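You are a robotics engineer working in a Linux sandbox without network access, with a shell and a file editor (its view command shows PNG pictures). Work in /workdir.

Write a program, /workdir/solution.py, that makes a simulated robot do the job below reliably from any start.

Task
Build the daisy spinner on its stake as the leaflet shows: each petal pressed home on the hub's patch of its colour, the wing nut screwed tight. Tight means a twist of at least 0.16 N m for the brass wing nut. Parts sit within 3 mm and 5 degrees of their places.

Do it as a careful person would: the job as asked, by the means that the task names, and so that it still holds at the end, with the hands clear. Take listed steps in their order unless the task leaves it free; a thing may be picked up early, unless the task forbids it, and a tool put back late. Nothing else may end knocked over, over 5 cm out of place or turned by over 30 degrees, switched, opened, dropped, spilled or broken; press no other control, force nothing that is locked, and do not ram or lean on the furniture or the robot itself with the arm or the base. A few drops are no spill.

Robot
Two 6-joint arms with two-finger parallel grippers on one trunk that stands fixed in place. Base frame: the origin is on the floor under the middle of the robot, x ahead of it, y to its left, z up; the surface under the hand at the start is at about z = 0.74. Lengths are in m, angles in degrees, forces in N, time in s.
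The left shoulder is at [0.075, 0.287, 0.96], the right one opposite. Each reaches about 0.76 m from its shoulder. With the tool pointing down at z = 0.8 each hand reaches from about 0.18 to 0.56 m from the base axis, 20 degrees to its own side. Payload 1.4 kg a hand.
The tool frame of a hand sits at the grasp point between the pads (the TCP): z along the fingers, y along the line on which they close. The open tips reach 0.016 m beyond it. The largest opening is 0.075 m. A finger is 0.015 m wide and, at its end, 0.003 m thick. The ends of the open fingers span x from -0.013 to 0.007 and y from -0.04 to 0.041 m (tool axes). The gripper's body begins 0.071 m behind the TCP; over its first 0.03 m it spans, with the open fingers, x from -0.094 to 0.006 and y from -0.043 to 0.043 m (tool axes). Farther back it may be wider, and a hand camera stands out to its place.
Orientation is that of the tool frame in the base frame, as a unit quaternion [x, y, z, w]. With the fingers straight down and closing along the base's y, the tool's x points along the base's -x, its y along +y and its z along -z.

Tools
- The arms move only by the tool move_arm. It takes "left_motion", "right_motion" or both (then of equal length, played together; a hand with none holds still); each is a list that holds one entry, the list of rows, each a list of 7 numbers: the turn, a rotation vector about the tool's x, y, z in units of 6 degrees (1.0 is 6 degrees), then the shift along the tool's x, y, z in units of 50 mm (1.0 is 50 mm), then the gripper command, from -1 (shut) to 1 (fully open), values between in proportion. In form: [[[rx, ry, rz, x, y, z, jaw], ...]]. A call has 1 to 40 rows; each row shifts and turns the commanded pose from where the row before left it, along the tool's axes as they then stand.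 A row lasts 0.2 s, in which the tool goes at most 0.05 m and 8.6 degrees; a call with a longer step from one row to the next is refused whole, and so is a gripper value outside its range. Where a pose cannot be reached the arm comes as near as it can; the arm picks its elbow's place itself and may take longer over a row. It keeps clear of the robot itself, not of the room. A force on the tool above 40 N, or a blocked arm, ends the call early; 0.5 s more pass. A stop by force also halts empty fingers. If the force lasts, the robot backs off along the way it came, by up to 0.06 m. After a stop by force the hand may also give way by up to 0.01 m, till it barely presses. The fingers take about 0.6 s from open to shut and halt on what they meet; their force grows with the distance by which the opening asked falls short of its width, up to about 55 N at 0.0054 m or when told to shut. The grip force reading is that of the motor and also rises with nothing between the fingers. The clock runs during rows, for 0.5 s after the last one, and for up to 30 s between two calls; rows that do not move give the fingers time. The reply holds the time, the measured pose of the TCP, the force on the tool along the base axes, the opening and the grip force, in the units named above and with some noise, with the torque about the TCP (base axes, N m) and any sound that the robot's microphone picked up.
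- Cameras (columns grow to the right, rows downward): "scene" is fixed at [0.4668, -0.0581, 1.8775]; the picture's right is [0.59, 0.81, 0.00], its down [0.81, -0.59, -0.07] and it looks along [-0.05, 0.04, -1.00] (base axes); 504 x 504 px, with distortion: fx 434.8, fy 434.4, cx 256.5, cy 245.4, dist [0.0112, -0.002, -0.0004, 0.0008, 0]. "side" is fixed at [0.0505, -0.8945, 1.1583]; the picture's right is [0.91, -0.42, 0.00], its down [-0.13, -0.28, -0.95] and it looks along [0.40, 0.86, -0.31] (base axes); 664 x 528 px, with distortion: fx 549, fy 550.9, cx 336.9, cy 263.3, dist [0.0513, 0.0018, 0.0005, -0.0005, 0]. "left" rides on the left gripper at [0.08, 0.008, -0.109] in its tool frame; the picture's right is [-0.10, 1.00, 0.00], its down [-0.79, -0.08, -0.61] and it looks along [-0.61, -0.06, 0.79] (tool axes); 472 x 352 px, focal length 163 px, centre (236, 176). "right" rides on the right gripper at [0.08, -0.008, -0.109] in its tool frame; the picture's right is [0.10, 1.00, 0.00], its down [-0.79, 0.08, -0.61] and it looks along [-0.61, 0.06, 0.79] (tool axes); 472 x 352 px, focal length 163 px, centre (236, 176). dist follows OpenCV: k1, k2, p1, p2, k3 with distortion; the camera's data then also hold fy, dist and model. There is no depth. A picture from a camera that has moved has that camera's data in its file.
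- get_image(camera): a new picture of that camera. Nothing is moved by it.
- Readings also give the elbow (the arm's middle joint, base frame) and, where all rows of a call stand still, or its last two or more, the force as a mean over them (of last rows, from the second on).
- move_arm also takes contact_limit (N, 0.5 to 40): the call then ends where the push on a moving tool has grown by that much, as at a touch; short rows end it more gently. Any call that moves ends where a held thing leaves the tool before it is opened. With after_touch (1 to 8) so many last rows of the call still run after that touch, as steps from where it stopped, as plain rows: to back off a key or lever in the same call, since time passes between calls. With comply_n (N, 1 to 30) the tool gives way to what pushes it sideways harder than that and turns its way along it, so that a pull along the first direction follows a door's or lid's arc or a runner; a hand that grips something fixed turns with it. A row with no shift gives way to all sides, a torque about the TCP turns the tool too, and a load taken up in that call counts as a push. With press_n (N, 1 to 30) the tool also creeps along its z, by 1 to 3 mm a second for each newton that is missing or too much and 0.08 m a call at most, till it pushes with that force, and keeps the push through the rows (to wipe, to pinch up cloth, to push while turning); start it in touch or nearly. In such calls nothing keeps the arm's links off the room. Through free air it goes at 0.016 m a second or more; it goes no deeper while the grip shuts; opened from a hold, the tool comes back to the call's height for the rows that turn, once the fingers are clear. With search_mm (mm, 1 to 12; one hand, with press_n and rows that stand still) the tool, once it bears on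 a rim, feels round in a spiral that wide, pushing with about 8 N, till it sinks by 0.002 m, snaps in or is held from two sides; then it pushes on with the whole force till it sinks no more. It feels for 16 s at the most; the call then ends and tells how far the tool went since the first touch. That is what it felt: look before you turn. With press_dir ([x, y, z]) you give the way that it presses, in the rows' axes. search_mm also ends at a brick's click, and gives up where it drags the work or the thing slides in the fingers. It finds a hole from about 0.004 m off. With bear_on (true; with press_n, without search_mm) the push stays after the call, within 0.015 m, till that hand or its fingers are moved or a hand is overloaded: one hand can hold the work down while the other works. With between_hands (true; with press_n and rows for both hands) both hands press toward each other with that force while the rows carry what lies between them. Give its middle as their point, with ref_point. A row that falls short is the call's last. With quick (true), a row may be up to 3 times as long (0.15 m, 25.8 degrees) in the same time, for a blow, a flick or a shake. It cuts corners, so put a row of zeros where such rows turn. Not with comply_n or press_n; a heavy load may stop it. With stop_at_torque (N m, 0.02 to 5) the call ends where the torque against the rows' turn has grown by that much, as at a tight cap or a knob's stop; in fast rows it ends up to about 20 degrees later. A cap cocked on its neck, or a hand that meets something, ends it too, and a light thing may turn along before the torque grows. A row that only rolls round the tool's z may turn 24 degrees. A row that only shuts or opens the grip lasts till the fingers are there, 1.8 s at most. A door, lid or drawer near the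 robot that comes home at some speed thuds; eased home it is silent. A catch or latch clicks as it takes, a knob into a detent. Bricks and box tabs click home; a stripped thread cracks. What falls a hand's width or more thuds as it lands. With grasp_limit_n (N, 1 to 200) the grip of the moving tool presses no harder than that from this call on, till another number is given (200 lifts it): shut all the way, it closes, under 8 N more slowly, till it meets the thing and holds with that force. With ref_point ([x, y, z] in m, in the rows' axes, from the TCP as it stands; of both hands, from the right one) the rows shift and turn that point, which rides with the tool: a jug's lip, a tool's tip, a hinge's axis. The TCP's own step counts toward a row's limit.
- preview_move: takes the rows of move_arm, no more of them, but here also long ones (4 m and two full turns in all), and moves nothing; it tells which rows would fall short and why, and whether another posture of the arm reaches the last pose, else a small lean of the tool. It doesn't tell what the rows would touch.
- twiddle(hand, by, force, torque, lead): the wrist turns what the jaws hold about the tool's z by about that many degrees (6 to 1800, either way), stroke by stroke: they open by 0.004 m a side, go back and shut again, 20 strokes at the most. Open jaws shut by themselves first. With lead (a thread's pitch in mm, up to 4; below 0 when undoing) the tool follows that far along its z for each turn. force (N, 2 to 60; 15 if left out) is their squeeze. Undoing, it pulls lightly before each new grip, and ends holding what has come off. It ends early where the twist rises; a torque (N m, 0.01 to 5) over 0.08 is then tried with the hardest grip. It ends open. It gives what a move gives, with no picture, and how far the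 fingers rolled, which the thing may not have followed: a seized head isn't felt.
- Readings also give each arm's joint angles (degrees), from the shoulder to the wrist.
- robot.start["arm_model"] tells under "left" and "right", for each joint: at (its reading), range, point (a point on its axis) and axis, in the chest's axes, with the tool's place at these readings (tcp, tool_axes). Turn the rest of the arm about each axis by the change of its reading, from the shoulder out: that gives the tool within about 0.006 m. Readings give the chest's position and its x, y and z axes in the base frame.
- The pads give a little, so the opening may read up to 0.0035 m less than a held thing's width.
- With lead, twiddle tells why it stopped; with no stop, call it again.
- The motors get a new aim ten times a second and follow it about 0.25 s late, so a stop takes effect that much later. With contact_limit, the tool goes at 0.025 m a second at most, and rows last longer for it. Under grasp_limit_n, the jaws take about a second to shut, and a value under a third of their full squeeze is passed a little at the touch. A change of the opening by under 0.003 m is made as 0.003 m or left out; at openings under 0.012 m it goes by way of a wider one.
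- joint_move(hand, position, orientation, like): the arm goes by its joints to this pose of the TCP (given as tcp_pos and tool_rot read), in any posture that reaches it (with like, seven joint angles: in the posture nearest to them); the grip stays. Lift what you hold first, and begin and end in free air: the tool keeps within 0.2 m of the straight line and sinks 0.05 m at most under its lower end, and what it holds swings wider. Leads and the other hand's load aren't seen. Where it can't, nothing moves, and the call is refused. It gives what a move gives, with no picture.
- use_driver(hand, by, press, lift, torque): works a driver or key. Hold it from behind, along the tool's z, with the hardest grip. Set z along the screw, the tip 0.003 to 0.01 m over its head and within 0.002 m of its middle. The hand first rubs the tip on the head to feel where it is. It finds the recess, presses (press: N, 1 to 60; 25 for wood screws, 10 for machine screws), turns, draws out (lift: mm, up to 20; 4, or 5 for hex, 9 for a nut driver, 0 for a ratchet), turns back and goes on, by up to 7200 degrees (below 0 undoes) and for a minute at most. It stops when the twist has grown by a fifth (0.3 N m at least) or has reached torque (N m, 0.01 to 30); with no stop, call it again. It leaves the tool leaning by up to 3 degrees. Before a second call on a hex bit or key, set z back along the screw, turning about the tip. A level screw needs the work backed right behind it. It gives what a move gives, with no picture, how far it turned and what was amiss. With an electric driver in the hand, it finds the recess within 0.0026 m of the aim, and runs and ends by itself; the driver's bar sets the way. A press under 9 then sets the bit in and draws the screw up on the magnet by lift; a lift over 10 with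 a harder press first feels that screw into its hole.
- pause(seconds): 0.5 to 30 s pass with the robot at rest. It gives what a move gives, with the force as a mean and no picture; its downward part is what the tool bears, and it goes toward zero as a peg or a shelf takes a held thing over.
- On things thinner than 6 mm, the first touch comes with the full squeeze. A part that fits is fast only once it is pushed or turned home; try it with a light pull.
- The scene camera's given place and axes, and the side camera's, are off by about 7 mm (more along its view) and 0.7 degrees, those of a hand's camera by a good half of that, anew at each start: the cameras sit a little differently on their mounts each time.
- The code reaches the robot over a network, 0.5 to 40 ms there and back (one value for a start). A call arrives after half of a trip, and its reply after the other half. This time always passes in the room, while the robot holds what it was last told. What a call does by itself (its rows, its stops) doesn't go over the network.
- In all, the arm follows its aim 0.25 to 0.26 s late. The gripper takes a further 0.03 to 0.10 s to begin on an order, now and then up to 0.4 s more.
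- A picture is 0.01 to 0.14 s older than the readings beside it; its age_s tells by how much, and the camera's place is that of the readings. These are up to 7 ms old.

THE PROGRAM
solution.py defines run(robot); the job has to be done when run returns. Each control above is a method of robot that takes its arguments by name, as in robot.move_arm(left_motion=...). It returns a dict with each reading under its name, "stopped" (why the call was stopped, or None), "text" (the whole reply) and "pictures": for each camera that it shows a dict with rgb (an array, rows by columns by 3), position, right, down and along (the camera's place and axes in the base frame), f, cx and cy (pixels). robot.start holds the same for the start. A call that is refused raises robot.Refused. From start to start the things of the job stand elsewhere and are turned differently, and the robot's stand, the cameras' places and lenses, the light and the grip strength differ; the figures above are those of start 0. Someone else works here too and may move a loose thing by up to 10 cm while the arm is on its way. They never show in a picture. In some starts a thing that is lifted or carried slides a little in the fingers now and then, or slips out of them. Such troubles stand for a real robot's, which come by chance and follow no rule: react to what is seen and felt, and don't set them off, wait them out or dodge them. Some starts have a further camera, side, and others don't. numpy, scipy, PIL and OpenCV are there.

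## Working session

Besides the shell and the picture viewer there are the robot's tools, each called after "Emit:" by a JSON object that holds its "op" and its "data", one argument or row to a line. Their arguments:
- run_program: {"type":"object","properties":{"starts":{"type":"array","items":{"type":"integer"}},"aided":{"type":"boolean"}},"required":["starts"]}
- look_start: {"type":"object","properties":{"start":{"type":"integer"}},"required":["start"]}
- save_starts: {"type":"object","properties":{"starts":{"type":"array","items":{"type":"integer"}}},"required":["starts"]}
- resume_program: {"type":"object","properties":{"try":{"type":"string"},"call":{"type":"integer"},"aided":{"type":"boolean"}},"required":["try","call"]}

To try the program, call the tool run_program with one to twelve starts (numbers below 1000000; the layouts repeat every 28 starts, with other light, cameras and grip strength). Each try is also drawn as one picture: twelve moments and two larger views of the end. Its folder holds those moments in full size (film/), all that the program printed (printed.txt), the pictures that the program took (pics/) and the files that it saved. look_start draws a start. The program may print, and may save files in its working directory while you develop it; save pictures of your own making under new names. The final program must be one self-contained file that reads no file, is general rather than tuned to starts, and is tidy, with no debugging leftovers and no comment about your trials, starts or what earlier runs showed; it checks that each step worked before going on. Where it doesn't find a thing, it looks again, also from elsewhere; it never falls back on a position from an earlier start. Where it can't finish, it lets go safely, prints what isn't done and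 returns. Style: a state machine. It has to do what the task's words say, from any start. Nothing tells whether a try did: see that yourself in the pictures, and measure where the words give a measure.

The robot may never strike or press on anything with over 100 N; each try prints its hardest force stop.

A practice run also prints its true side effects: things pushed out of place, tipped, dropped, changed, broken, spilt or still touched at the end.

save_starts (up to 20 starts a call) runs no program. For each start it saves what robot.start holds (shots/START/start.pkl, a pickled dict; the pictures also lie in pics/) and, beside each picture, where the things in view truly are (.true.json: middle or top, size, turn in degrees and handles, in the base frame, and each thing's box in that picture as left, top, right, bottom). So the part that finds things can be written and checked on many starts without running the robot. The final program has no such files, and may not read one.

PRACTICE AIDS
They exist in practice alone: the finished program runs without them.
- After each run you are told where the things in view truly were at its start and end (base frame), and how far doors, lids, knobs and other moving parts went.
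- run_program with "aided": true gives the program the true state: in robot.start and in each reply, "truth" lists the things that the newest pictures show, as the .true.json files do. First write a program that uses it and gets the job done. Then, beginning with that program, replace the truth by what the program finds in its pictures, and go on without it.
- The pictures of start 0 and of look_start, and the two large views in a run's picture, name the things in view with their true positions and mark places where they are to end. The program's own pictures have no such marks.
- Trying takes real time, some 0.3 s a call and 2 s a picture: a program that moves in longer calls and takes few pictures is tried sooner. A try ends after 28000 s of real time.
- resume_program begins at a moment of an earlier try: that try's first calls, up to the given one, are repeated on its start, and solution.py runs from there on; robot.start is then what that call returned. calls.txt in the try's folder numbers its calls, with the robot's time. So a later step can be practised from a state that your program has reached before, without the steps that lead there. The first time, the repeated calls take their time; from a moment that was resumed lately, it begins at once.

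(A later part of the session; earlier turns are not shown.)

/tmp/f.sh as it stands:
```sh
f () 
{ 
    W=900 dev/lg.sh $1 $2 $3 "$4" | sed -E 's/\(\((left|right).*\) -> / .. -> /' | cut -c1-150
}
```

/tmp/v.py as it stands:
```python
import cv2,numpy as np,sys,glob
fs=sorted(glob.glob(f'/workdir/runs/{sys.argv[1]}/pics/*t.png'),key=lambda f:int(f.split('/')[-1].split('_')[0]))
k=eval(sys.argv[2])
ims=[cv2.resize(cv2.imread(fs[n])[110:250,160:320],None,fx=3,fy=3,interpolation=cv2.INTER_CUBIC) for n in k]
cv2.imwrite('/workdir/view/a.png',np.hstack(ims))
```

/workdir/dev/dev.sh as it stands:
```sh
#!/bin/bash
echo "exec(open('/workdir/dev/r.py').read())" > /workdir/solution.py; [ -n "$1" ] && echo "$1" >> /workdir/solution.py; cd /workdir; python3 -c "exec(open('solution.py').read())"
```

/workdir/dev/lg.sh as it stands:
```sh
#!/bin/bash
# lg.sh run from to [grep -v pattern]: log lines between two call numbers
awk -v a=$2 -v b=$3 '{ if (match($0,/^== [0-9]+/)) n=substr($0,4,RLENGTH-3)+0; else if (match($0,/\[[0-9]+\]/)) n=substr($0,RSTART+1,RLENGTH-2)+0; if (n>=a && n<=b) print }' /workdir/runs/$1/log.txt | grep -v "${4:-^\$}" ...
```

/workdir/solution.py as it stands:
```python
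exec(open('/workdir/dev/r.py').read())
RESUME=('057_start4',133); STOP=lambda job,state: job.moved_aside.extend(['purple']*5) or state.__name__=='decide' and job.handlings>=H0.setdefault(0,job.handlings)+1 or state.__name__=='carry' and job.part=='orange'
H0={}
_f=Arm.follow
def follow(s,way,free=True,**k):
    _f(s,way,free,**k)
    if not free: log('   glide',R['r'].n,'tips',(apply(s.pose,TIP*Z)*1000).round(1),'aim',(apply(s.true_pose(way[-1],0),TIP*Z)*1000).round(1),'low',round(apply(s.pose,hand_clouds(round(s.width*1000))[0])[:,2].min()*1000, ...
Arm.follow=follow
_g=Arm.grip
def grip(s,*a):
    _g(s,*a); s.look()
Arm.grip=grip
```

Emit:
{"op": "resume_program", "data": {
  "try": "057_start4",
  "call": 133,
  "aided": true
}}

```text
start 4: the program ran to its end; ended at 268 s after 28 calls; force stops 0; side effects: none; picture: runs/059_start4/film.png
truly, at the start (base frame, m): spinner hub middle [0.521, 0.204, 0.752], turned 99.0 degrees; daisy centre middle [0.621, 0.105, 0.748], turned 5.0 degrees; red petal middle [0.416, -0.342, 0.758], turned 171.0 degrees; orange petal middle [0.729, -0.022, 0.748], turned 137.0 degrees; yellow petal middle [0.291, -0.197, 0.748], turned 121.0 degrees; green petal middle [0.369, -0.001, 0.748], turned -84.0 degrees; blue petal middle [0.552, -0.192, 0.748], turned -8.0 degrees; purple petal middle [0.665, 0.119, 0.748], turned 3.0 degrees; brass wing nut middle [0.414, 0.167, 0.748], turned -14.0 degrees; spinner stake middle [0.465, 0.03, 0.787], turned -135.0 degrees; right petal rack middle [0.403, -0.269, 0.754], turned -129.0 degrees
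truly, at the end (base frame, m): spinner hub middle [0.521, 0.204, 0.752], turned 99.0 degrees; daisy centre middle [0.3, 0.008, 0.748], turned -87.0 degrees; red petal middle [0.416, -0.342, 0.758], turned 171.0 degrees; orange petal middle [0.664, -0.002, 0.748], turned 87.0 degrees; yellow petal middle [0.291, -0.197, 0.748], turned 121.0 degrees; green petal middle [0.369, -0.001, 0.748], turned -84.0 degrees; blue petal middle [0.32, -0.075, 0.748], turned -88.0 degrees; purple petal middle [0.665, 0.119, 0.748], turned 4.0 degrees; brass wing nut middle [0.414, 0.167, 0.748], turned -14.0 degrees; clay pot middle [0.382, -0.707, 0.777], turned -135.0 degrees; right petal rack middle [0.403, -0.269, 0.754], turned -129.0 degrees
[161] not done: not built in are hub, yellow, orange, red, purple, blue, green, centre, nut
cpu 4 mem 171
```

```bash
cd /workdir; grep "glide\|grip\|==\|update orange\|best_slide" runs/059_start4/log.txt | sed 's/  */ /g' | uniq| cut -c1-170; ls runs/059_start4/pics | grep png | tr '\n' ' ';  python3 /tmp/v.py 059_start4 "(4,5,6)"
```

```text
== 133 t0 cpu0 decide orange aside right
 [133] best_slide [150.4 0. -13. 787.5 -17.1 741.6] -> (39.42,left,.,[ 0. 0. 0. -90. 0. 0.],G(p-57 [96. 4. 12.] o20)) 
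== 133 t0 cpu3 slide orange aside right
 glide 141 tips [681. 33.9 752.9] aim [680.2 33.3 746.8] low 741.5 [-2. -0. 2.]
 glide 143 tips [705.1 20.3 752.9] aim [701.6 19.6 743.8] low 741.4 [-2. 1. 2.]
 [145] grip 0 7 -> None w4.6
 glide 147 tips [613.6 21.9 759.9] aim [608.8 21.4 754.8] low 754.7 [0. 0. 0.]
 [149] grip 0.02 -> None w19.8
 glide 151 tips [593.7 32.5 752.6] aim [590.2 33.3 746.8] low 741.2 [ 1. -1. -0.]
== 153 t253 cpu3 study orange aside left
 [159] update orange -> 0.7311 [146. 0. -13. 705.4 -25.7 741.6] rib -2.0
== 159 t261 cpu4 decide orange aside left
== 159 t261 cpu4 leave_nut orange aside left
== 159 t261 cpu4 put_away orange aside left
== 159 t261 cpu4 lay_down orange aside left
== 159 t261 cpu4 park orange aside left
161_right.png 168_left.png 170_left.png 172_left.png 174_left.png 176_left.png 178_left.png 180_left.png 183_left.png 187_left.png 190_left.png 
```

View /workdir/view/a.png

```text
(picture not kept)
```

```bash
cd /workdir; source /tmp/f.sh; f 057_start4 141 160 "best_slide"; python3 /tmp/v.py 057_start4 "(11,12,13,14)"
```

```text
 [141] update purple -> 0.8707 [-56.4 0. -13. 638.5 162.1 741.6] rib -2.0
 [141] update orange -> 0.506 [150. 0. -13. 782.5 -15.7 741.6] rib -1.9
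 [141] update first rack -> 0.8876 [34.3 0. 0. 742.6 146.9 740. ]
== 141 t248 cpu19 decide purple aside left
 [141] best_take [-56.4 0. -13. 638.5 162.1 741.6] True -> (20,left,G(p24 [2. 0. 6.] o22),[-56.4 0. 21. 641.3 164. 742.7]) 
== 141 t248 cpu21 take purple aside left
 [144] sight purple [-56.4 0. -13. 638.5 162.1 741.6] -> [-56.3 1.2 -11.8 637.1 161. 741.6] 
 [146] sight purple [-56.3 1.2 -11.8 637.1 161. 741.6] -> [-56.3 1.1 -11.9 637.7 160.6 740.7] 
 glide 147 tips [640.4 160.8 748.5] aim [639.6 159.7 744.1] low 741.3 [-2. -0. 4.]
 [148] down miss [0.8 1. 4.4] F[-2. -0. 4.]
 [149] sight purple [-56.3 1.1 -11.9 637.7 160.6 740.7] -> [-56.4 1.4 -12.5 637.2 161.7 741.4] 
 [150] grip 0 200 -> None w17.1
 [153] check_hold ([-179.7 -24.7 163. 4.8 -2.3 20.8],[-179.2 -25.4 146. 4.7 -4.5 20.3],[180. -24. 142. 4.5 -3.5 20.2],[-180. -24. -142. 4.5 3.5 20.2],
== 153 t262 cpu21 carry purple aside left
== 153 t262 cpu21 leave_nut purple aside left
== 153 t262 cpu21 put_away purple aside left
 [153] best_put left G(p25 [2. -1. 7.] o22) True -> ([0. 0. -13. 552.1 307. 741.6],[0. 0. -13. 552.1 307. 741.6]) 
 [156] check_hold -> 0.8118 chg [0.5 0.1 -0.2 0.2 0.1 -0.1] plan [-33.8 0.9 -1.1 -0.4 -3.5 -0.5] w17.1
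 [156] bare -> True 
 glide 158 tips [555.3 308.7 747.7] aim [553.9 308. 745.7] low 741.4 [-1. 1. 1.]
 [159] down miss [1.4 0.7 2. ] F[-1. 1. 1.]
 [160] grip 0.0231 -> None w23.2
```

View /workdir/view/a.png

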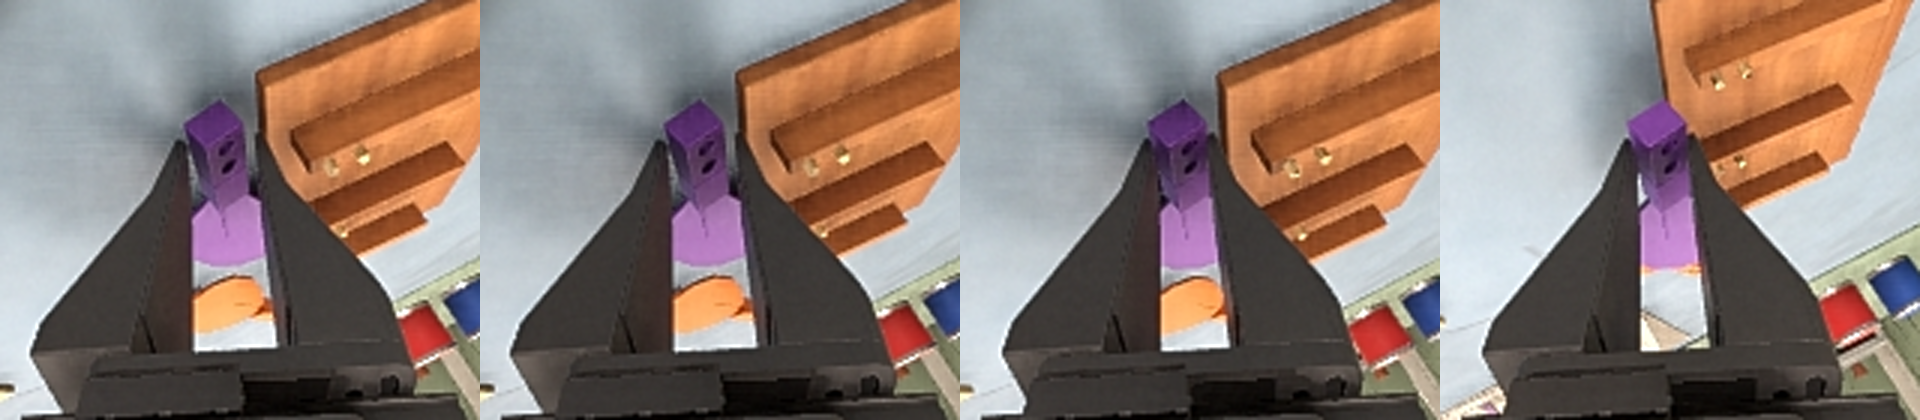

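```bash
cd /workdir; dev/dev.sh; cp -r src dev/src_v7
```

```text
(no output)
```

Emit:
{"op": "run_program", "data": {
  "starts": [88,116,91,92,93,95,98,102,110,86],
  "aided": true
}}

```text
start 88: the program ran to its end; ended at 1715 s after 1143 calls; force stops 0; side effects: none; picture: runs/060_start88/film.png
truly, at the start (base frame, m): spinner hub middle [0.521, 0.204, 0.752], turned 99.0 degrees; daisy centre middle [0.621, 0.105, 0.748], turned 5.0 degrees; red petal middle [0.416, -0.342, 0.758], turned 171.0 degrees; orange petal middle [0.729, -0.022, 0.748], turned 137.0 degrees; yellow petal middle [0.291, -0.197, 0.748], turned 121.0 degrees; green petal middle [0.369, -0.001, 0.748], turned -84.0 degrees; blue petal middle [0.552, -0.192, 0.748], turned -8.0 degrees; purple petal middle [0.665, 0.119, 0.748], turned 3.0 degrees; brass wing nut middle [0.414, 0.167, 0.748], turned -14.0 degrees; right petal rack middle [0.403, -0.269, 0.754], turned -129.0 degrees; spinner stake middle [0.465, 0.03, 0.787], turned -135.0 degrees; daisy spinner leaflet middle [0.699, -0.323, 0.873], turned -133.0 degrees
truly, at the end (base frame, m): spinner hub middle [0.548, -0.053, 0.788], turned -59.0 degrees; daisy centre middle [0.547, -0.053, 0.808], turned -34.0 degrees; red petal middle [0.587, -0.121, 0.795], turned -60.0 degrees; orange petal middle [0.625, -0.053, 0.795], turned -59.0 degrees; yellow petal middle [0.585, 0.015, 0.795], turned -60.0 degrees; green petal middle [0.508, 0.014, 0.795], turned -59.0 degrees; blue petal middle [0.471, -0.053, 0.795], turned -59.0 degrees; purple petal middle [0.51, -0.12, 0.795], turned -61.0 degrees; brass wing nut middle [0.548, -0.053, 0.83], turned 1.0 degrees; clay pot middle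 [0.382, -0.707, 0.777], turned -135.0 degrees; right petal rack middle [0.403, -0.269, 0.754], turned -129.0 degrees
[341] take: the orange is not where it was
[675] build_petal: the left arm was stopped in row 4 (left hand): the arm was blocked; the commanded pose is now the measured one
[796] take: the nut is not where it was
[815] take: the left arm was stopped in row 3 (left hand): the held thing left the tool; the commanded pose is now the measured one
[836] take: the fingers did not get down beside the nut
[860] take: the fingers did not get down beside the nut
[947] run_nut: the centre was not seen where it should be
[1142] the daisy spinner is built
y -1/1/0/-1 o -1/-1/0/0 r 0/-2/0/-1 p -1/-1/0/-2 b -1/-1/0/0 g 0/-0/0/0 nutz 0
cpu 226 mem 353

start 116: the program ran to its end; ended at 1496 s after 1037 calls; force stops 0; side effects: none; picture: runs/060_start116/film.png
truly, at the start (base frame, m): spinner hub middle [0.521, 0.204, 0.752], turned 99.0 degrees; daisy centre middle [0.621, 0.105, 0.748], turned 5.0 degrees; red petal middle [0.416, -0.342, 0.758], turned 171.0 degrees; orange petal middle [0.729, -0.022, 0.748], turned 137.0 degrees; yellow petal middle [0.291, -0.197, 0.748], turned 121.0 degrees; green petal middle [0.369, -0.001, 0.748], turned -84.0 degrees; blue petal middle [0.552, -0.192, 0.748], turned -8.0 degrees; purple petal middle [0.665, 0.119, 0.748], turned 3.0 degrees; brass wing nut middle [0.414, 0.167, 0.748], turned -14.0 degrees; right petal rack middle [0.403, -0.269, 0.754], turned -129.0 degrees; spinner stake middle [0.465, 0.03, 0.787], turned -135.0 degrees
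truly, at the end (base frame, m): spinner hub middle [0.548, -0.054, 0.788], turned -5.0 degrees; daisy centre middle [0.548, -0.054, 0.808], turned 5.0 degrees; red petal middle [0.626, -0.061, 0.795], turned -5.0 degrees; orange petal middle [0.593, 0.009, 0.795], turned -4.0 degrees; yellow petal middle [0.514, 0.016, 0.795], turned -5.0 degrees; green petal middle [0.47, -0.046, 0.795], turned -5.0 degrees; blue petal middle [0.503, -0.116, 0.795], turned -5.0 degrees; purple petal middle [0.581, -0.123, 0.795], turned -5.0 degrees; brass wing nut middle [0.548, -0.054, 0.83], turned 15.0 degrees; clay pot middle [0.382, -0.707, 0.777], turned -135.0 degrees; right petal rack middle [0.403, -0.269, 0.754], turned -129.0 degrees
[518] build_petal: the left arm was stopped in row 8 (left hand): the held thing left the tool; the commanded pose is now the measured one
[1036] the daisy spinner is built
y -0/1/0/0 o -1/-1/0/1 r 0/-0/0/0 p -2/1/0/0 b -1/-1/0/0 g 0/-1/0/0 nutz 0
cpu 167 mem 350

start 91: the program ran to its end; ended at 1053 s after 723 calls; force stops 0; side effects: none; picture: runs/060_start91/film.png
truly, at the start (base frame, m): spinner hub middle [0.257, 0.066, 0.752], turned -114.0 degrees; daisy centre middle [0.483, -0.022, 0.748], turned -46.0 degrees; red petal middle [0.583, 0.104, 0.749], turned 2.0 degrees; orange petal middle [0.331, 0.36, 0.771], turned 74.0 degrees; yellow petal middle [0.477, 0.264, 0.748], turned -45.0 degrees; green petal middle [0.241, 0.273, 0.771], turned -46.0 degrees; blue petal middle [0.552, -0.216, 0.748], turned 129.0 degrees; purple petal middle [0.285, 0.315, 0.771], turned -166.0 degrees; brass wing nut middle [0.446, -0.176, 0.748], turned -5.0 degrees; left petal rack middle [0.292, 0.31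, 0.754], turned 134.0 degrees; spinner stake middle [0.394, 0.041, 0.787], turned -45.0 degrees; right petal rack middle [0.622, -0.057, 0.754], turned -45.0 degrees; daisy spinner leaflet middle [0.691, 0.294, 0.873], turned -46.0 degrees
truly, at the end (base frame, m): spinner hub middle [0.476, 0.122, 0.788], turned 39.0 degrees; daisy centre middle [0.476, 0.122, 0.808], turned 165.0 degrees; red petal middle [0.537, 0.17, 0.796], turned 39.0 degrees; orange petal middle [0.466, 0.198, 0.796], turned 38.0 degrees; yellow petal middle [0.403, 0.148, 0.795], turned 39.0 degrees; green petal middle [0.416, 0.072, 0.795], turned 40.0 degrees; blue petal middle [0.486, 0.045, 0.795], turned 39.0 degrees; purple petal middle [0.548, 0.094, 0.795], turned 38.0 degrees; brass wing nut middle [0.476, 0.122, 0.83], turned 61.0 degrees; clay pot middle [0.297, 0.764, 0.795], turned -45.0 degrees; left petal rack middle [0.29, 0.309, 0.754], turned 133.0 degrees
[722] the daisy spinner is built
y -1/2/0/0 o -1/-2/1/-1 r -0/-1/1/0 p -1/-0/0/-1 b -0/-2/0/0 g 0/1/0/1 nutz 0
cpu 79 mem 342

start 92: the program ran to its end; ended at 1507 s after 1040 calls; force stops 0; side effects: none; picture: runs/060_start92/film.png
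truly, at the start (base frame, m): spinner hub middle [0.35, 0.201, 0.752], turned -98.0 degrees; daisy centre middle [0.427, 0.002, 0.748], turned 167.0 degrees; red petal middle [0.394, -0.033, 0.748], turned 176.0 degrees; orange petal middle [0.674, 0.215, 0.748], turned -96.0 degrees; yellow petal middle [0.354, -0.222, 0.754], turned 57.0 degrees; green petal middle [0.361, 0.387, 0.751], turned -28.0 degrees; blue petal middle [0.581, -0.2, 0.75], turned -27.0 degrees; purple petal middle [0.497, 0.359, 0.771], turned 136.0 degrees; brass wing nut middle [0.668, 0.125, 0.748], turned -47.0 degrees; right petal rack middle [0.444, -0.164, 0.754], turned -74.0 degrees; spinner stake middle [0.457, 0.1, 0.787], turned -90.0 degrees; left petal rack middle [0.496, 0.35, 0.754], turned 76.0 degrees
truly, at the end (base frame, m): spinner hub middle [0.573, 0.1, 0.788], turned -23.0 degrees; daisy centre middle [0.573, 0.1, 0.808], turned 129.0 degrees; red petal middle [0.644, 0.068, 0.795], turned -24.0 degrees; orange petal middle [0.636, 0.145, 0.795], turned -23.0 degrees; yellow petal middle [0.562, 0.176, 0.795], turned -23.0 degrees; green petal middle [0.502, 0.131, 0.795], turned -23.0 degrees; blue petal middle [0.51, 0.056, 0.795], turned -25.0 degrees; purple petal middle [0.584, 0.023, 0.795], turned -23.0 degrees; brass wing nut middle [0.573, 0.1, 0.83], turned -17.0 degrees; left petal rack middle [0.496, 0.351, 0.754], turned 76.0 degrees
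[106] take: the fingers missed the nut
[561] carry: the right arm was stopped in row 4 (right hand): the held thing left the tool; the commanded pose is now the measured one
[707] take: the centre is not where it was
[777] take: the left arm was stopped in row 6 (left hand): the held thing left the tool; the commanded pose is now the measured one
[1039] the daisy spinner is built
y -1/2/0/0 o -1/-2/0/0 r -0/-2/0/-1 p -0/2/0/0 b -1/-3/0/-2 g -1/-1/0/0 nutz 0
cpu 163 mem 349

start 93: the program ran to its end; ended at 1325 s after 965 calls; force stops 0; side effects: none; picture: runs/060_start93/film.png
truly, at the start (base frame, m): spinner hub middle [0.321, 0.382, 0.752], turned -47.0 degrees; daisy centre middle [0.617, 0.02, 0.748], turned -84.0 degrees; red petal middle [0.638, -0.017, 0.748], turned -122.0 degrees; orange petal middle [0.688, 0.379, 0.748], turned -180.0 degrees; yellow petal middle [0.542, 0.233, 0.748], turned 105.0 degrees; green petal middle [0.47, 0.453, 0.771], turned -101.0 degrees; blue petal middle [0.383, 0.013, 0.748], turned 128.0 degrees; purple petal middle [0.676, 0.234, 0.748], turned 16.0 degrees; brass wing nut middle [0.385, 0.28, 0.748], turned 0.0 degrees; spinner stake middle [0.457, 0.15, 0.787], turned -90.0 degrees; left petal rack middle [0.529, 0.432, 0.754], turned 79.0 degrees; right petal rack middle [0.48, -0.107, 0.754], turned -109.0 degrees
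truly, at the end (base frame, m): spinner hub middle [0.573, 0.15, 0.788], turned 6.0 degrees; daisy centre middle [0.573, 0.15, 0.808], turned -124.0 degrees; red petal middle [0.65, 0.158, 0.795], turned 6.0 degrees; orange petal middle [0.604, 0.22, 0.795], turned 7.0 degrees; yellow petal middle [0.525, 0.211, 0.795], turned 7.0 degrees; green petal middle [0.495, 0.141, 0.795], turned 7.0 degrees; blue petal middle [0.539, 0.08, 0.795], turned 5.0 degrees; purple petal middle [0.619, 0.088, 0.795], turned 5.0 degrees; brass wing nut middle [0.573, 0.15, 0.83], turned 164.0 degrees; left petal rack middle [0.526, 0.432, 0.754], turned 78.0 degrees
[964] the daisy spinner is built
y -0/3/0/1 o -1/0/0/1 r -1/-0/0/0 p -1/1/0/-1 b -0/-3/0/-1 g 1/1/0/1 nutz 0
cpu 106 mem 344

start 95: the program ran to its end; ended at 1137 s after 773 calls; force stops 0; side effects: none; picture: runs/060_start95/film.png
truly, at the start (base frame, m): spinner hub middle [0.287, 0.107, 0.752], turned 136.0 degrees; daisy centre middle [0.277, -0.123, 0.748], turned 97.0 degrees; red petal middle [0.592, -0.019, 0.748], turned 101.0 degrees; orange petal middle [0.522, 0.256, 0.771], turned 25.0 degrees; yellow petal middle [0.238, -0.153, 0.749], turned -47.0 degrees; green petal middle [0.288, 0.262, 0.748], turned -129.0 degrees; blue petal middle [0.435, -0.093, 0.749], turned -155.0 degrees; purple petal middle [0.422, 0.095, 0.749], turned 178.0 degrees; brass wing nut middle [0.26, -0.302, 0.748], turned 49.0 degrees; right petal rack middle [0.45, -0.23, 0.754], turned -90.0 degrees; spinner stake middle [0.358, 0.0, 0.787], turned -90.0 degrees; left petal rack middle [0.459, 0.253, 0.754], turned 85.0 degrees
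truly, at the end (base frame, m): spinner hub middle [0.475, -0.001, 0.788], turned 7.0 degrees; daisy centre middle [0.475, 0.0, 0.808], turned 37.0 degrees; red petal middle [0.552, 0.009, 0.795], turned 7.0 degrees; orange petal middle [0.505, 0.07, 0.795], turned 8.0 degrees; yellow petal middle [0.426, 0.059, 0.795], turned 8.0 degrees; green petal middle [0.397, -0.01, 0.795], turned 6.0 degrees; blue petal middle [0.446, -0.072, 0.795], turned 10.0 degrees; purple petal middle [0.523, -0.061, 0.795], turned 8.0 degrees; brass wing nut middle [0.475, 0.0, 0.83], turned 29.0 degrees; left petal rack middle [0.458, 0.253, 0.754], turned 85.0 degrees
[772] the daisy spinner is built
y -1/3/0/1 o -1/0/0/1 r -0/1/0/0 p -1/2/0/1 b -1/1/0/3 g 1/-1/0/-1 nutz 0
cpu 88 mem 348

start 98: the program ran to its end; ended at 1557 s after 1074 calls; force stops 0; side effects: none; picture: runs/060_start98/film.png
truly, at the start (base frame, m): spinner hub middle [0.35, 0.3, 0.752], turned 54.0 degrees; daisy centre middle [0.365, -0.057, 0.748], turned -101.0 degrees; red petal middle [0.323, -0.068, 0.748], turned 116.0 degrees; orange petal middle [0.683, 0.107, 0.748], turned 165.0 degrees; yellow petal middle [0.399, -0.237, 0.76], turned -106.0 degrees; green petal middle [0.554, 0.404, 0.75], turned 108.0 degrees; blue petal middle [0.544, -0.267, 0.75], turned 77.0 degrees; purple petal middle [0.546, 0.143, 0.748], turned 67.0 degrees; brass wing nut middle [0.538, -0.077, 0.748], turned 49.0 degrees; right petal rack middle [0.413, -0.195, 0.754], turned -92.0 degrees; left petal rack middle [0.542, 0.305, 0.754], turned 101.0 degrees; spinner stake middle [0.457, 0.05, 0.787], turned -90.0 degrees
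truly, at the end (base frame, m): spinner hub middle [0.562, 0.05, 0.788], turned 15.0 degrees; daisy centre middle [0.562, 0.05, 0.808], turned -162.0 degrees; red petal middle [0.637, 0.07, 0.795], turned 15.0 degrees; orange petal middle [0.583, 0.124, 0.795], turned 15.0 degrees; yellow petal middle [0.506, 0.103, 0.795], turned 16.0 degrees; green petal middle [0.487, 0.029, 0.795], turned 15.0 degrees; blue petal middle [0.542, -0.025, 0.795], turned 17.0 degrees; purple petal middle [0.617, -0.005, 0.795], turned 14.0 degrees; brass wing nut middle [0.562, 0.05, 0.83], turned -16.0 degrees
[121] decide: there is no way to get hold of the orange
[130] decide: there is no way to get hold of the orange
[139] decide: there is no way to get hold of the orange
[148] decide: there is no way to get hold of the orange
[182] take: the left arm was stopped in row 6 (left hand): the held thing left the tool; the commanded pose is now the measured one
[208] carry: the left arm was stopped in row 11 (left hand): the held thing left the tool; the commanded pose is now the measured one
[559] take: the left arm was stopped in row 6 (left hand): the held thing left the tool; the commanded pose is now the measured one
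[1073] the daisy spinner is built
y -1/2/0/1 o -1/-1/0/0 r -0/-0/0/0 p -0/-0/0/-1 b -0/0/0/2 g -0/1/0/0 nutz 0
cpu 151 mem 350

start 102: the program ran to its end; ended at 1887 s after 1174 calls; force stops 0; side effects: none; picture: runs/060_start102/film.png
truly, at the start (base frame, m): spinner hub middle [0.3, 0.164, 0.752], turned -154.0 degrees; daisy centre middle [0.242, -0.219, 0.748], turned 137.0 degrees; red petal middle [0.379, -0.305, 0.748], turned -66.0 degrees; orange petal middle [0.558, 0.326, 0.756], turned -145.0 degrees; yellow petal middle [0.31, -0.146, 0.748], turned -155.0 degrees; green petal middle [0.304, 0.342, 0.748], turned -70.0 degrees; blue petal middle [0.555, -0.119, 0.748], turned -114.0 degrees; purple petal middle [0.465, 0.138, 0.749], turned 180.0 degrees; brass wing nut middle [0.401, -0.051, 0.748], turned -9.0 degrees; spinner stake middle [0.358, 0.05, 0.787], turned -90.0 degrees; right petal rack middle [0.465, -0.211, 0.754], turned -81.0 degrees; left petal rack middle [0.461, 0.303, 0.754], turned 89.0 degrees
truly, at the end (base frame, m): spinner hub middle [0.471, 0.05, 0.788], turned -48.0 degrees; daisy centre middle [0.471, 0.05, 0.808], turned 42.0 degrees; red petal middle [0.524, -0.008, 0.794], turned -48.0 degrees; orange petal middle [0.547, 0.064, 0.795], turned -48.0 degrees; yellow petal middle [0.494, 0.123, 0.795], turned -48.0 degrees; green petal middle [0.419, 0.108, 0.796], turned -48.0 degrees; blue petal middle [0.396, 0.035, 0.795], turned -48.0 degrees; purple petal middle [0.449, -0.025, 0.795], turned -47.0 degrees; brass wing nut middle [0.471, 0.05, 0.83], turned 75.0 degrees; left petal rack middle [0.461, 0.303, 0.754], turned 89.0 degrees
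[67] take: the right arm was stopped in row 6 (right hand): the held thing left the tool; the commanded pose is now the measured one
[88] take: the fingers did not get down beside the nut
[111] take: the right arm was stopped in row 4 (right hand): the held thing left the tool; the commanded pose is now the measured one
[132] take: the fingers did not get down beside the nut
[153] take: the right arm was stopped in row 4 (right hand): the held thing left the tool; the commanded pose is now the measured one
[174] take: the fingers did not get down beside the nut
[195] take: the left arm was stopped in row 4 (left hand): the held thing left the tool; the commanded pose is now the measured one
[1173] the daisy spinner is built
y -1/1/0/0 o -1/-2/0/0 r 1/1/-1/0 p 0/2/0/1 b -2/-1/0/0 g -0/-0/1/0 nutz 0
cpu 304 mem 352

start 110: the program ran to its end; ended at 1182 s after 976 calls; force stops 0; side effects: none; picture: runs/060_start110/film.png
truly, at the start (base frame, m): spinner hub middle [0.334, 0.346, 0.752], turned -122.0 degrees; daisy centre middle [0.637, -0.005, 0.748], turned -140.0 degrees; red petal middle [0.443, -0.116, 0.751], turned 131.0 degrees; orange petal middle [0.608, -0.076, 0.748], turned -100.0 degrees; yellow petal middle [0.309, -0.053, 0.748], turned -38.0 degrees; green petal middle [0.46, 0.272, 0.756], turned -80.0 degrees; blue petal middle [0.612, -0.251, 0.752], turned 153.0 degrees; purple petal middle [0.62, 0.347, 0.748], turned 74.0 degrees; brass wing nut middle [0.352, -0.204, 0.748], turned 52.0 degrees; right petal rack middle [0.488, -0.215, 0.754], turned -92.0 degrees; spinner stake middle [0.407, 0.05, 0.787], turned -90.0 degrees; left petal rack middle [0.546, 0.235, 0.754], turned 109.0 degrees
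truly, at the end (base frame, m): spinner hub middle [0.519, 0.05, 0.788], turned -2.0 degrees; daisy centre middle [0.519, 0.05, 0.808], turned 15.0 degrees; red petal middle [0.597, 0.047, 0.795], turned -2.0 degrees; orange petal middle [0.564, 0.112, 0.795], turned -7.0 degrees; yellow petal middle [0.482, 0.118, 0.795], turned -3.0 degrees; green petal middle [0.441, 0.054, 0.795], turned -4.0 degrees; blue petal middle [0.476, -0.014, 0.795], turned -3.0 degrees; purple petal middle [0.555, -0.018, 0.795], turned -3.0 degrees; brass wing nut middle [0.519, 0.05, 0.836], turned 44.0 degrees
[876] build_on_axle: the nut did not find the thread
[928] run_nut: the left arm cannot take that posture
[931] run_nut: the left arm cannot take that posture
[934] run_nut: the left arm cannot take that posture
[937] run_nut: the left arm cannot take that posture
[940] run_nut: the left arm cannot take that posture
[943] run_nut: the left arm cannot take that posture
[975] not done: the wing nut is not tight
y -1/1/0/-1 o -2/-5/0/-5 r 0/-0/0/0 p -1/-0/0/-1 b -1/-3/0/-1 g 0/-1/0/-2 nutz 6
cpu 114 mem 345

start 86: the program ran to its end; ended at 1022 s after 788 calls; force stops 0; side effects: none; picture: runs/060_start86/film.png
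truly, at the start (base frame, m): spinner hub middle [0.283, 0.261, 0.752], turned -97.0 degrees; daisy centre middle [0.36, -0.097, 0.748], turned 41.0 degrees; red petal middle [0.551, -0.08, 0.748], turned -178.0 degrees; orange petal middle [0.573, 0.091, 0.748], turned 158.0 degrees; yellow petal middle [0.475, -0.341, 0.748], turned 99.0 degrees; green petal middle [0.26, 0.118, 0.748], turned 41.0 degrees; blue petal middle [0.45, 0.092, 0.749], turned 20.0 degrees; purple petal middle [0.553, 0.295, 0.76], turned -167.0 degrees; brass wing nut middle [0.276, -0.18, 0.748], turned -81.0 degrees; right petal rack middle [0.521, -0.236, 0.754], turned -92.0 degrees; spinner stake middle [0.358, 0.0, 0.787], turned -90.0 degrees; left petal rack middle [0.531, 0.252, 0.754], turned 90.0 degrees
truly, at the end (base frame, m): spinner hub middle [0.472, 0.001, 0.788], turned -5.0 degrees; daisy centre middle [0.472, 0.001, 0.808], turned 118.0 degrees; red petal middle [0.55, -0.006, 0.795], turned -4.0 degrees; orange petal middle [0.518, 0.063, 0.795], turned -6.0 degrees; yellow petal middle [0.437, 0.07, 0.795], turned -4.0 degrees; green petal middle [0.394, 0.008, 0.795], turned -6.0 degrees; blue petal middle [0.427, -0.062, 0.796], turned -4.0 degrees; purple petal middle [0.506, -0.069, 0.795], turned -5.0 degrees; brass wing nut middle [0.472, 0.0, 0.836], turned 31.0 degrees
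[588] take: the left arm was stopped in row 33 (left hand): the arm was blocked (arm near the robot's body); the commanded pose is now the measured one
[645] take: there is no free way for the left arm
[740] run_nut: the right arm cannot take that posture
[743] run_nut: the right arm cannot take that posture
[746] run_nut: the right arm cannot take that posture
[749] run_nut: the right arm cannot take that posture
[752] run_nut: the right arm cannot take that posture
[787] not done: the wing nut is not tight
y -1/3/0/1 o -1/-2/0/-1 r 0/-0/0/1 p -0/1/0/0 b -1/-1/1/1 g 0/-0/0/-1 nutz 6
cpu 131 mem 351
```

```bash
cd /workdir; cat src/l_build.py
```

```text
# ---------------------------------------------------- building the spinner

PUSH_RADIUS = 0.035
# A leaning hand drifts ahead as it sinks, so the aims over the pegs lie a little behind (mm along and across the hand).
PEG_TRIES = 2 * [(0.5, 0), (1.2, 0), (0.4, 0.9), (0.4, -0.9), (-0.5, 0)] + [(1.8, 1), (1.8, -1)]
# The twist read at the wrist, friction included, at which the nut is surely tight.
TIGHT_TWIST = 0.45


class Builder(Hands):
    """What the working hand does at the spinner."""

    def __init__(self, robot, scene, spinner):
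        super().__init__(robot, scene)
        self.spinner = spinner
        self.nut_level, self.nut_pitch, self.nut_missed = None, None, 0

    def sight_spinner(self, over, distances):
        """Measures the spinner and the held part from both sides of a pose over it, at the first distance (mm) in reach."""
        pictures = []
        for side in (-1, 1):
            for across in distances:
                if self.arm.reaches(beside(over, 0, side * across), 3):
                    self.go(beside(over, 0, side * across))
                    pictures.append(self.arm.look())
                    self.check_square(pictures[-1])
                    pictures[-1].blockers.append((SHAPES[self.part], inv(self.arm.mount) @ self.held))
                    break
        if not pictures:
            raise Setback('the spinner cannot be looked at')
        self.spinner.track(pictures)

    # hub, centre and nut

    def over_axle(self, R):
        """Brings the held part over the axle, once both have been measured."""
        over = pose(R, self.spinner.axle(AXLE_END + 0.022)) @ inv(self.held)
        self.sight_spinner(over, SHAPES[self.part].radius / MM + np.array([28, 8]))
        self.go(over)

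    def hop(self, R, top, bottom, offset):
        """Aims the held part at the axle from one height and lowers it toward another. Returns the height reached."""
        start = beside(pose(R, self.spinner.axle(top)) @ inv(self.held), *offset)
        if self.held_at()[2, 3] < self.spinner.axle(top)[2] - 0.002:
            self.arm.move(shift(z=self.spinner.axle(top)[2] - self.held_at()[2, 3]) @ self.arm.pose, 0.03, free=False)
        self.arm.settle(start)
        self.arm.move(shift(z=bottom - top) @ start, 0.02, free=False)
        return self.held_at()[2, 3] - self.spinner.axle(0)[2]

    def thread_on(self, R):
        """Slips the hub or the centre down the axle."""
        self.over_axle(R)
        entry = next((offset for offset in 1.8 * TRIES[:9]
                      if self.hop(R, AXLE_END + 0.005, SHOULDER + 0.001, offset) < AXLE_END - 0.0055), None)
        if entry is None or all(self.hop(R, SHOULDER + 0.004, SHOULDER - 0.012, entry + offset) > SHOULDER - 0.005
                                for offset in TRIES[:9]):
            raise Setback(f'the {self.part} did not go down the axle')
        seat = pose(R, self.spinner.axle(LEVELS[self.part]))
        self.arm.move(beside(shift(z=-0.002) @ seat @ inv(self.held), *entry / 2), 0.03, free=False)
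        if self.held_at()[2, 3] > seat[2, 3] + 0.006:
            raise Setback(f'the {self.part} jammed on the axle')
        return seat

    def start_nut(self, R):
        """Sets the nut on the thread, where it sinks lower than when it stands on the axle's end."""
        self.over_axle(R)
        self.nut_level, self.nut_missed = LEVELS['nut'], 0
        top, bottom = AXLE_END + 0.005, LEVELS['nut'] - 0.004
        on_the_end = self.hop(R, top, bottom, (0, 5.5))
        for offset in TRIES:
            if self.hop(R, top, bottom, offset) < on_the_end - 0.003:
                return pose(R, self.spinner.axle(LEVELS['nut']))
        raise Setback('the nut did not find the thread')

    # petals

    def pushing_strokes(self, arm, by):
        """The fingertips' poses along an arc that turns the hub, from the gap between two patches that lies best."""
        hub, sense, options = self.scene.places['hub'], np.sign(by), []
        out, relief = outward(arm, hub[:3, 3]), Relief(self.scene.without(*self.spinner.built))
        for colour, angle in PATCHES.items():
            pushed = heading(hub[:3, 0]) + angle * DEG
            aslant = pushed + by - out
            reach = (0.0069 if colour in self.spinner.built else 0.0025) + 0.0035 * abs(math.cos(aslant)) + 0.004 * abs(math.sin(aslant))
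            first, last = pushed - sense * 30 * DEG, pushed + by - sense * reach / PUSH_RADIUS
            angles = np.linspace(first, last, 3 + int(abs(last - first) / (6 * DEG)))
            farthest = max(abs(wrap(angle - out - math.pi)) for angle in angles)
            for lean in (22, 32, 42):
                poses = np.array([tool_pose(out, lean * DEG, apply(pose(rot(Z * angle), hub[:3, 3]), (PUSH_RADIUS, 0, 0.015 + lean / 22e3)))
                                  for angle in (*angles, last - sense * 7 * DEG)])
                options.append((effort(arm, relief, poses, (0,)).max() + 2 * farthest + lean / 40, poses))
        return min(options, key=lambda option: option[0])

    def look_at_spinner(self):
        """Looks at the spinner from over the side that faces the arm."""
        point = self.spinner.axle(LEVELS['centre'])
        for lean in (22, 32, 42, 12):
            T = pose(leaning(self.arm, point, lean, 0), point + 0.07 * Z - 0.03 * rot(Z * outward(self.arm, point))[:, 0])
            if self.arm.reaches(T, 4):
                self.go(T)
                return self.spinner.track([self.arm.look()])
        raise Setback(f'the {self.arm.side} arm cannot look at the spinner')

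    def turn_hub(self, by):
        arm = self.arm
        cost, poses = self.pushing_strokes(arm, by)
        if not np.isfinite(cost):
            raise Setback(f'the {arm.side} arm cannot turn the hub')
        self.go(shift(z=0.035) @ poses[0])
        arm.settle(shift(z=0.014) @ poses[0], 1.5 * MM)
        arm.move(poses[0], 0.03, free=False)
        if arm.pose[2, 3] > poses[0][2, 3] + 0.004:
            raise Setback('the fingertips did not get down between the patches')
        arm.follow([arm.solve(T) for T in poses[1:-1]], free=False)
        arm.move(poses[-1], 0.03, free=False)
        self.rise()
        self.spinner.put_hub(self.scene.places['hub'] @ turn(Z, by))
        self.spinner.track([arm.look()])

    def seat(self):
        return self.scene.places['hub'] @ mounting(self.part)

    def sight_seat(self):
        """Measures the held petal and the hub. Returns the petal's pose on its patch."""
        picture = self.arm.look()
        self.check_square(picture)
        self.spinner.track([picture], self.carried(), anew=False)
        return self.seat()

    def seat_petal(self):
        """Brings the held petal's holes down over the pegs of its patch. Returns the pose that it was aimed at."""
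        arm = self.arm
        self.sight_spinner(shift(z=HOVER) @ self.seat() @ inv(self.held), (60, 40, 0))
        seat = self.seat()
        self.go(shift(z=HOVER) @ seat @ inv(self.held))
        for offset in PEG_TRIES:
            for _ in range(3):
                aim = seat @ shift(z=0.012) @ inv(self.held)
                arm.move(aim, 0.04)
                seat = self.sight_seat()
                if gap(aim @ self.held, seat @ shift(z=0.012))[0] < 0.002:
                    break
            over = beside(seat @ shift(z=0.011) @ inv(self.held), *offset)
            arm.settle(over)
            snaps = arm.snaps
            arm.move(shift(z=-0.012) @ over, 0.012, free=False)
            if arm.snaps > snaps or (inv(seat) @ self.held_at())[2, 3] < 0.0045:
                return seat
        raise Setback(f'the {self.part} petal did not go over its pegs')

    def press_petal(self, seat, snaps):
        """Lines the petal up with its patch while it is loose on the pegs, and presses it till it snaps home."""
        arm, held = self.arm, self.held

        def bear(force):
            arm.push([seat @ turn(Y, 2.5 * DEG) @ shift(z=-0.001) @ inv(held)] * 3, -force * Z)

        for _ in range(5):
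            bear(1.5)
            askew = twist(inv(self.sight_seat()) @ self.held_at())[2]
            if arm.snaps > snaps or abs(askew) < 1.2 * DEG:
                break
            seat = seat @ turn(Z, -0.8 * askew)
        for force in (7, 14, 21, 28):
            if arm.snaps == snaps:
                bear(force)
        arm.push([seat @ inv(held)] * 2, -1.5 * Z)

    # the nut on its thread

    def at_nut(self, yaw, pitch):
        """The tool's pose with the pads' middle on the nut's wings."""
        ahead = 0.015 * math.tan(pitch - 25 * DEG) * rot(Z * yaw)[:, 0]
        return tool_pose(yaw, pitch, self.spinner.axle(self.nut_level + 0.004) + ahead)

    def yaw_ranges(self, arm):
        """For each pitch of the hand, the widest range of yaws through which it can turn the nut."""
        yaws = outward(arm, self.spinner.axle(0)) + np.radians(np.arange(-120, 121, 4))
        relief, ranges = Relief(self.scene.without('nut', 'stake', 'centre')), {}
        for pitch in np.radians([14, 20, 26, 32, 38, 44]):
            poses = np.array([self.at_nut(yaw, pitch) for yaw in yaws])
            runs = ndimage.label(arm.reaches(poses, 2.5) & (relief.lack(poses, (0.06,), (FAIR,))[:, 0] < 0))[0]
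            if runs.any():
                widest = yaws[runs == np.bincount(runs[runs > 0]).argmax()]
                ranges[pitch] = widest.min(), widest.max()
        return ranges

    def wings(self):
        return heading(self.scene.places['nut'][:3, 0])

    def see_nut(self, anew=False):
        """Measures the centre and the turn of the nut on top of it."""
        picture, shape = self.arm.look(), SHAPES['nut']
        self.spinner.track([picture], [(shape, self.scene.places['nut'])], anew)
        options = []
        for yaw in (0, 30, -30, 60, -60, 90):
            T = pose(rot(Z * (self.wings() + yaw * DEG)), self.spinner.axle(self.nut_level))
            T = fit(shape, T, [picture], leeway(1, 12, 1.5, 1.5), (5, 4, *FINE))[0]
            options.append((likeness(shape, T, picture)[0], T))
            if options[-1][0] > WELL_SEEN:
                break
        score, T = max(options, key=lambda option: option[0])
        self.nut_missed = self.nut_missed + 1 if score < 0.3 else 0
        if self.nut_missed:
            raise Setback('the nut was not seen on the axle')
        self.scene.places['nut'] = pose(rot(Z * heading(T[:3, 0])), self.spinner.axle(self.nut_level))
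        return score

    def around_nut(self, yaw, pitch):
        """Brings the open fingers around the nut."""
        arm = self.arm
        if self.nut_pitch == pitch:
            now = yaw + wrap(heading(-arm.pose[:3, 0]) - outward(arm, arm.pose[:3, 3])) - wrap(yaw - outward(arm, arm.pose[:3, 3]))
            arm.follow([arm.solve(self.at_nut(step, pitch)) for step in np.linspace(now, yaw, 2 + int(abs(yaw - now) / (8 * DEG)))[1:]])
        else:
            self.leave_nut()
            arm.opening = 0.06
            self.go(shift(z=0.035) @ self.at_nut(yaw, pitch))
            self.see_nut(anew=True)
            arm.move(self.at_nut(yaw, pitch), 0.04)
            self.nut_pitch = pitch
        self.see_nut()

    def leave_nut(self):
        if self.nut_pitch is not None:
            self.nut_pitch = None
            self.arm.grip(0.06)
            self.rise(0.04)

    def twist_nut(self, yaws, pitch, **options):
        """Turns the gripping hand through some yaws, bearing lightly toward the stake's place in its cradle."""
        home = np.clip((self.scene.places['cradle'][:3, 3] - self.spinner.axle(0)) * (1, 1, 0), -0.001, 0.001)
        way = [self.arm.solve(shift(*home - 0.0015 * Z) @ self.at_nut(yaw, pitch)) for yaw in yaws]
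        self.arm.follow(way, free=False, **options)

    def release_nut(self, start):
        """Opens the fingers and notes how far the hand has turned since it gripped. Returns that angle."""
        turned = (start - heading(-self.arm.pose[:3, 0]) + 0.5) % (2 * math.pi) - 0.5
        self.scene.places['nut'] = self.scene.places['nut'] @ turn(Z, -turned)
        self.nut_level = max(NUT_HOME, self.nut_level - THREAD_PITCH * turned / (2 * math.pi))
        self.arm.grip(0.06)
        return turned

    def run_nut(self, pitch, low, high):
        """One clockwise stroke, with the nut held by its body or by its wings' tips. Returns whether it met resistance."""
        def start():
            by_body = high - max(0, (high - self.wings() + 12 * DEG) % math.pi - 24 * DEG)
            by_tips = high - (high - self.wings() + 88 * DEG) % math.pi
            return max(by_body, by_tips - 10 * DEG) if by_body > by_tips - 10 * DEG else by_tips

        self.around_nut(start(), pitch)
        yaw = start()
        if abs(wrap(heading(-self.arm.pose[:3, 0]) - yaw)) > 15 * DEG:
            self.around_nut(yaw, pitch)
        self.arm.settle(self.at_nut(yaw, pitch), 1.5 * MM)
        self.arm.grip(0, 25)
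        resisted = False
        try:
            self.twist_nut(np.linspace(yaw, low, 2 + int((yaw - low) / (6 * DEG)))[1:], pitch, stop_at_torque=0.12)
        except Setback:
            resisted = True
        self.release_nut(yaw)
        return resisted

    def tightening_grips(self):
        """Costs, arms, pitches and yaws for grips that lie aslant on the wings, ahead of them in the sense of the thread."""
        options = []
        for arm in self.arms:
            for pitch, (low, high) in self.yaw_ranges(arm).items():
                for yaw in np.arange(low + 6 * DEG, high + 1e-6, 2 * DEG):
                    ahead = (self.wings() - yaw) % math.pi
                    cost = abs(ahead / DEG - 58) + 0.3 * max(0, 30 - (yaw - low) / DEG) + 0.1 * pitch / DEG + 6 * (arm is not self.arm)
                    if 30 * DEG < ahead < 88 * DEG:
                        options.append((cost, arm, pitch, yaw, low))
        return options

    def tighten_nut(self, pitch, yaw, low):
        """Squeezes the wings and turns on in small steps. Returns the greatest twist that the nut bore."""
        arm, wings = self.arm, self.wings()
        self.around_nut(yaw, pitch)
        yaw = max(low, yaw + np.clip(wrap(2 * (self.wings() - wings)) / 2, -15 * DEG, 4 * DEG))
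        arm.settle(self.at_nut(yaw, pitch), 1.5 * MM)
        at_ease = arm.moment[2]
        arm.grip(0, 30 if (self.wings() - yaw) % math.pi < 66 * DEG else 50)
        twists = [arm.moment[2] - at_ease]
        for step in np.arange(yaw - 3 * DEG, max(low - 2 * DEG, yaw - 37 * DEG), -3 * DEG):
            if twists[-1] > TIGHT_TWIST:
                break
            self.twist_nut([step] * 2, pitch)
            twists.append(arm.moment[2] - at_ease)
        self.release_nut(yaw)
        return max(twists)
```

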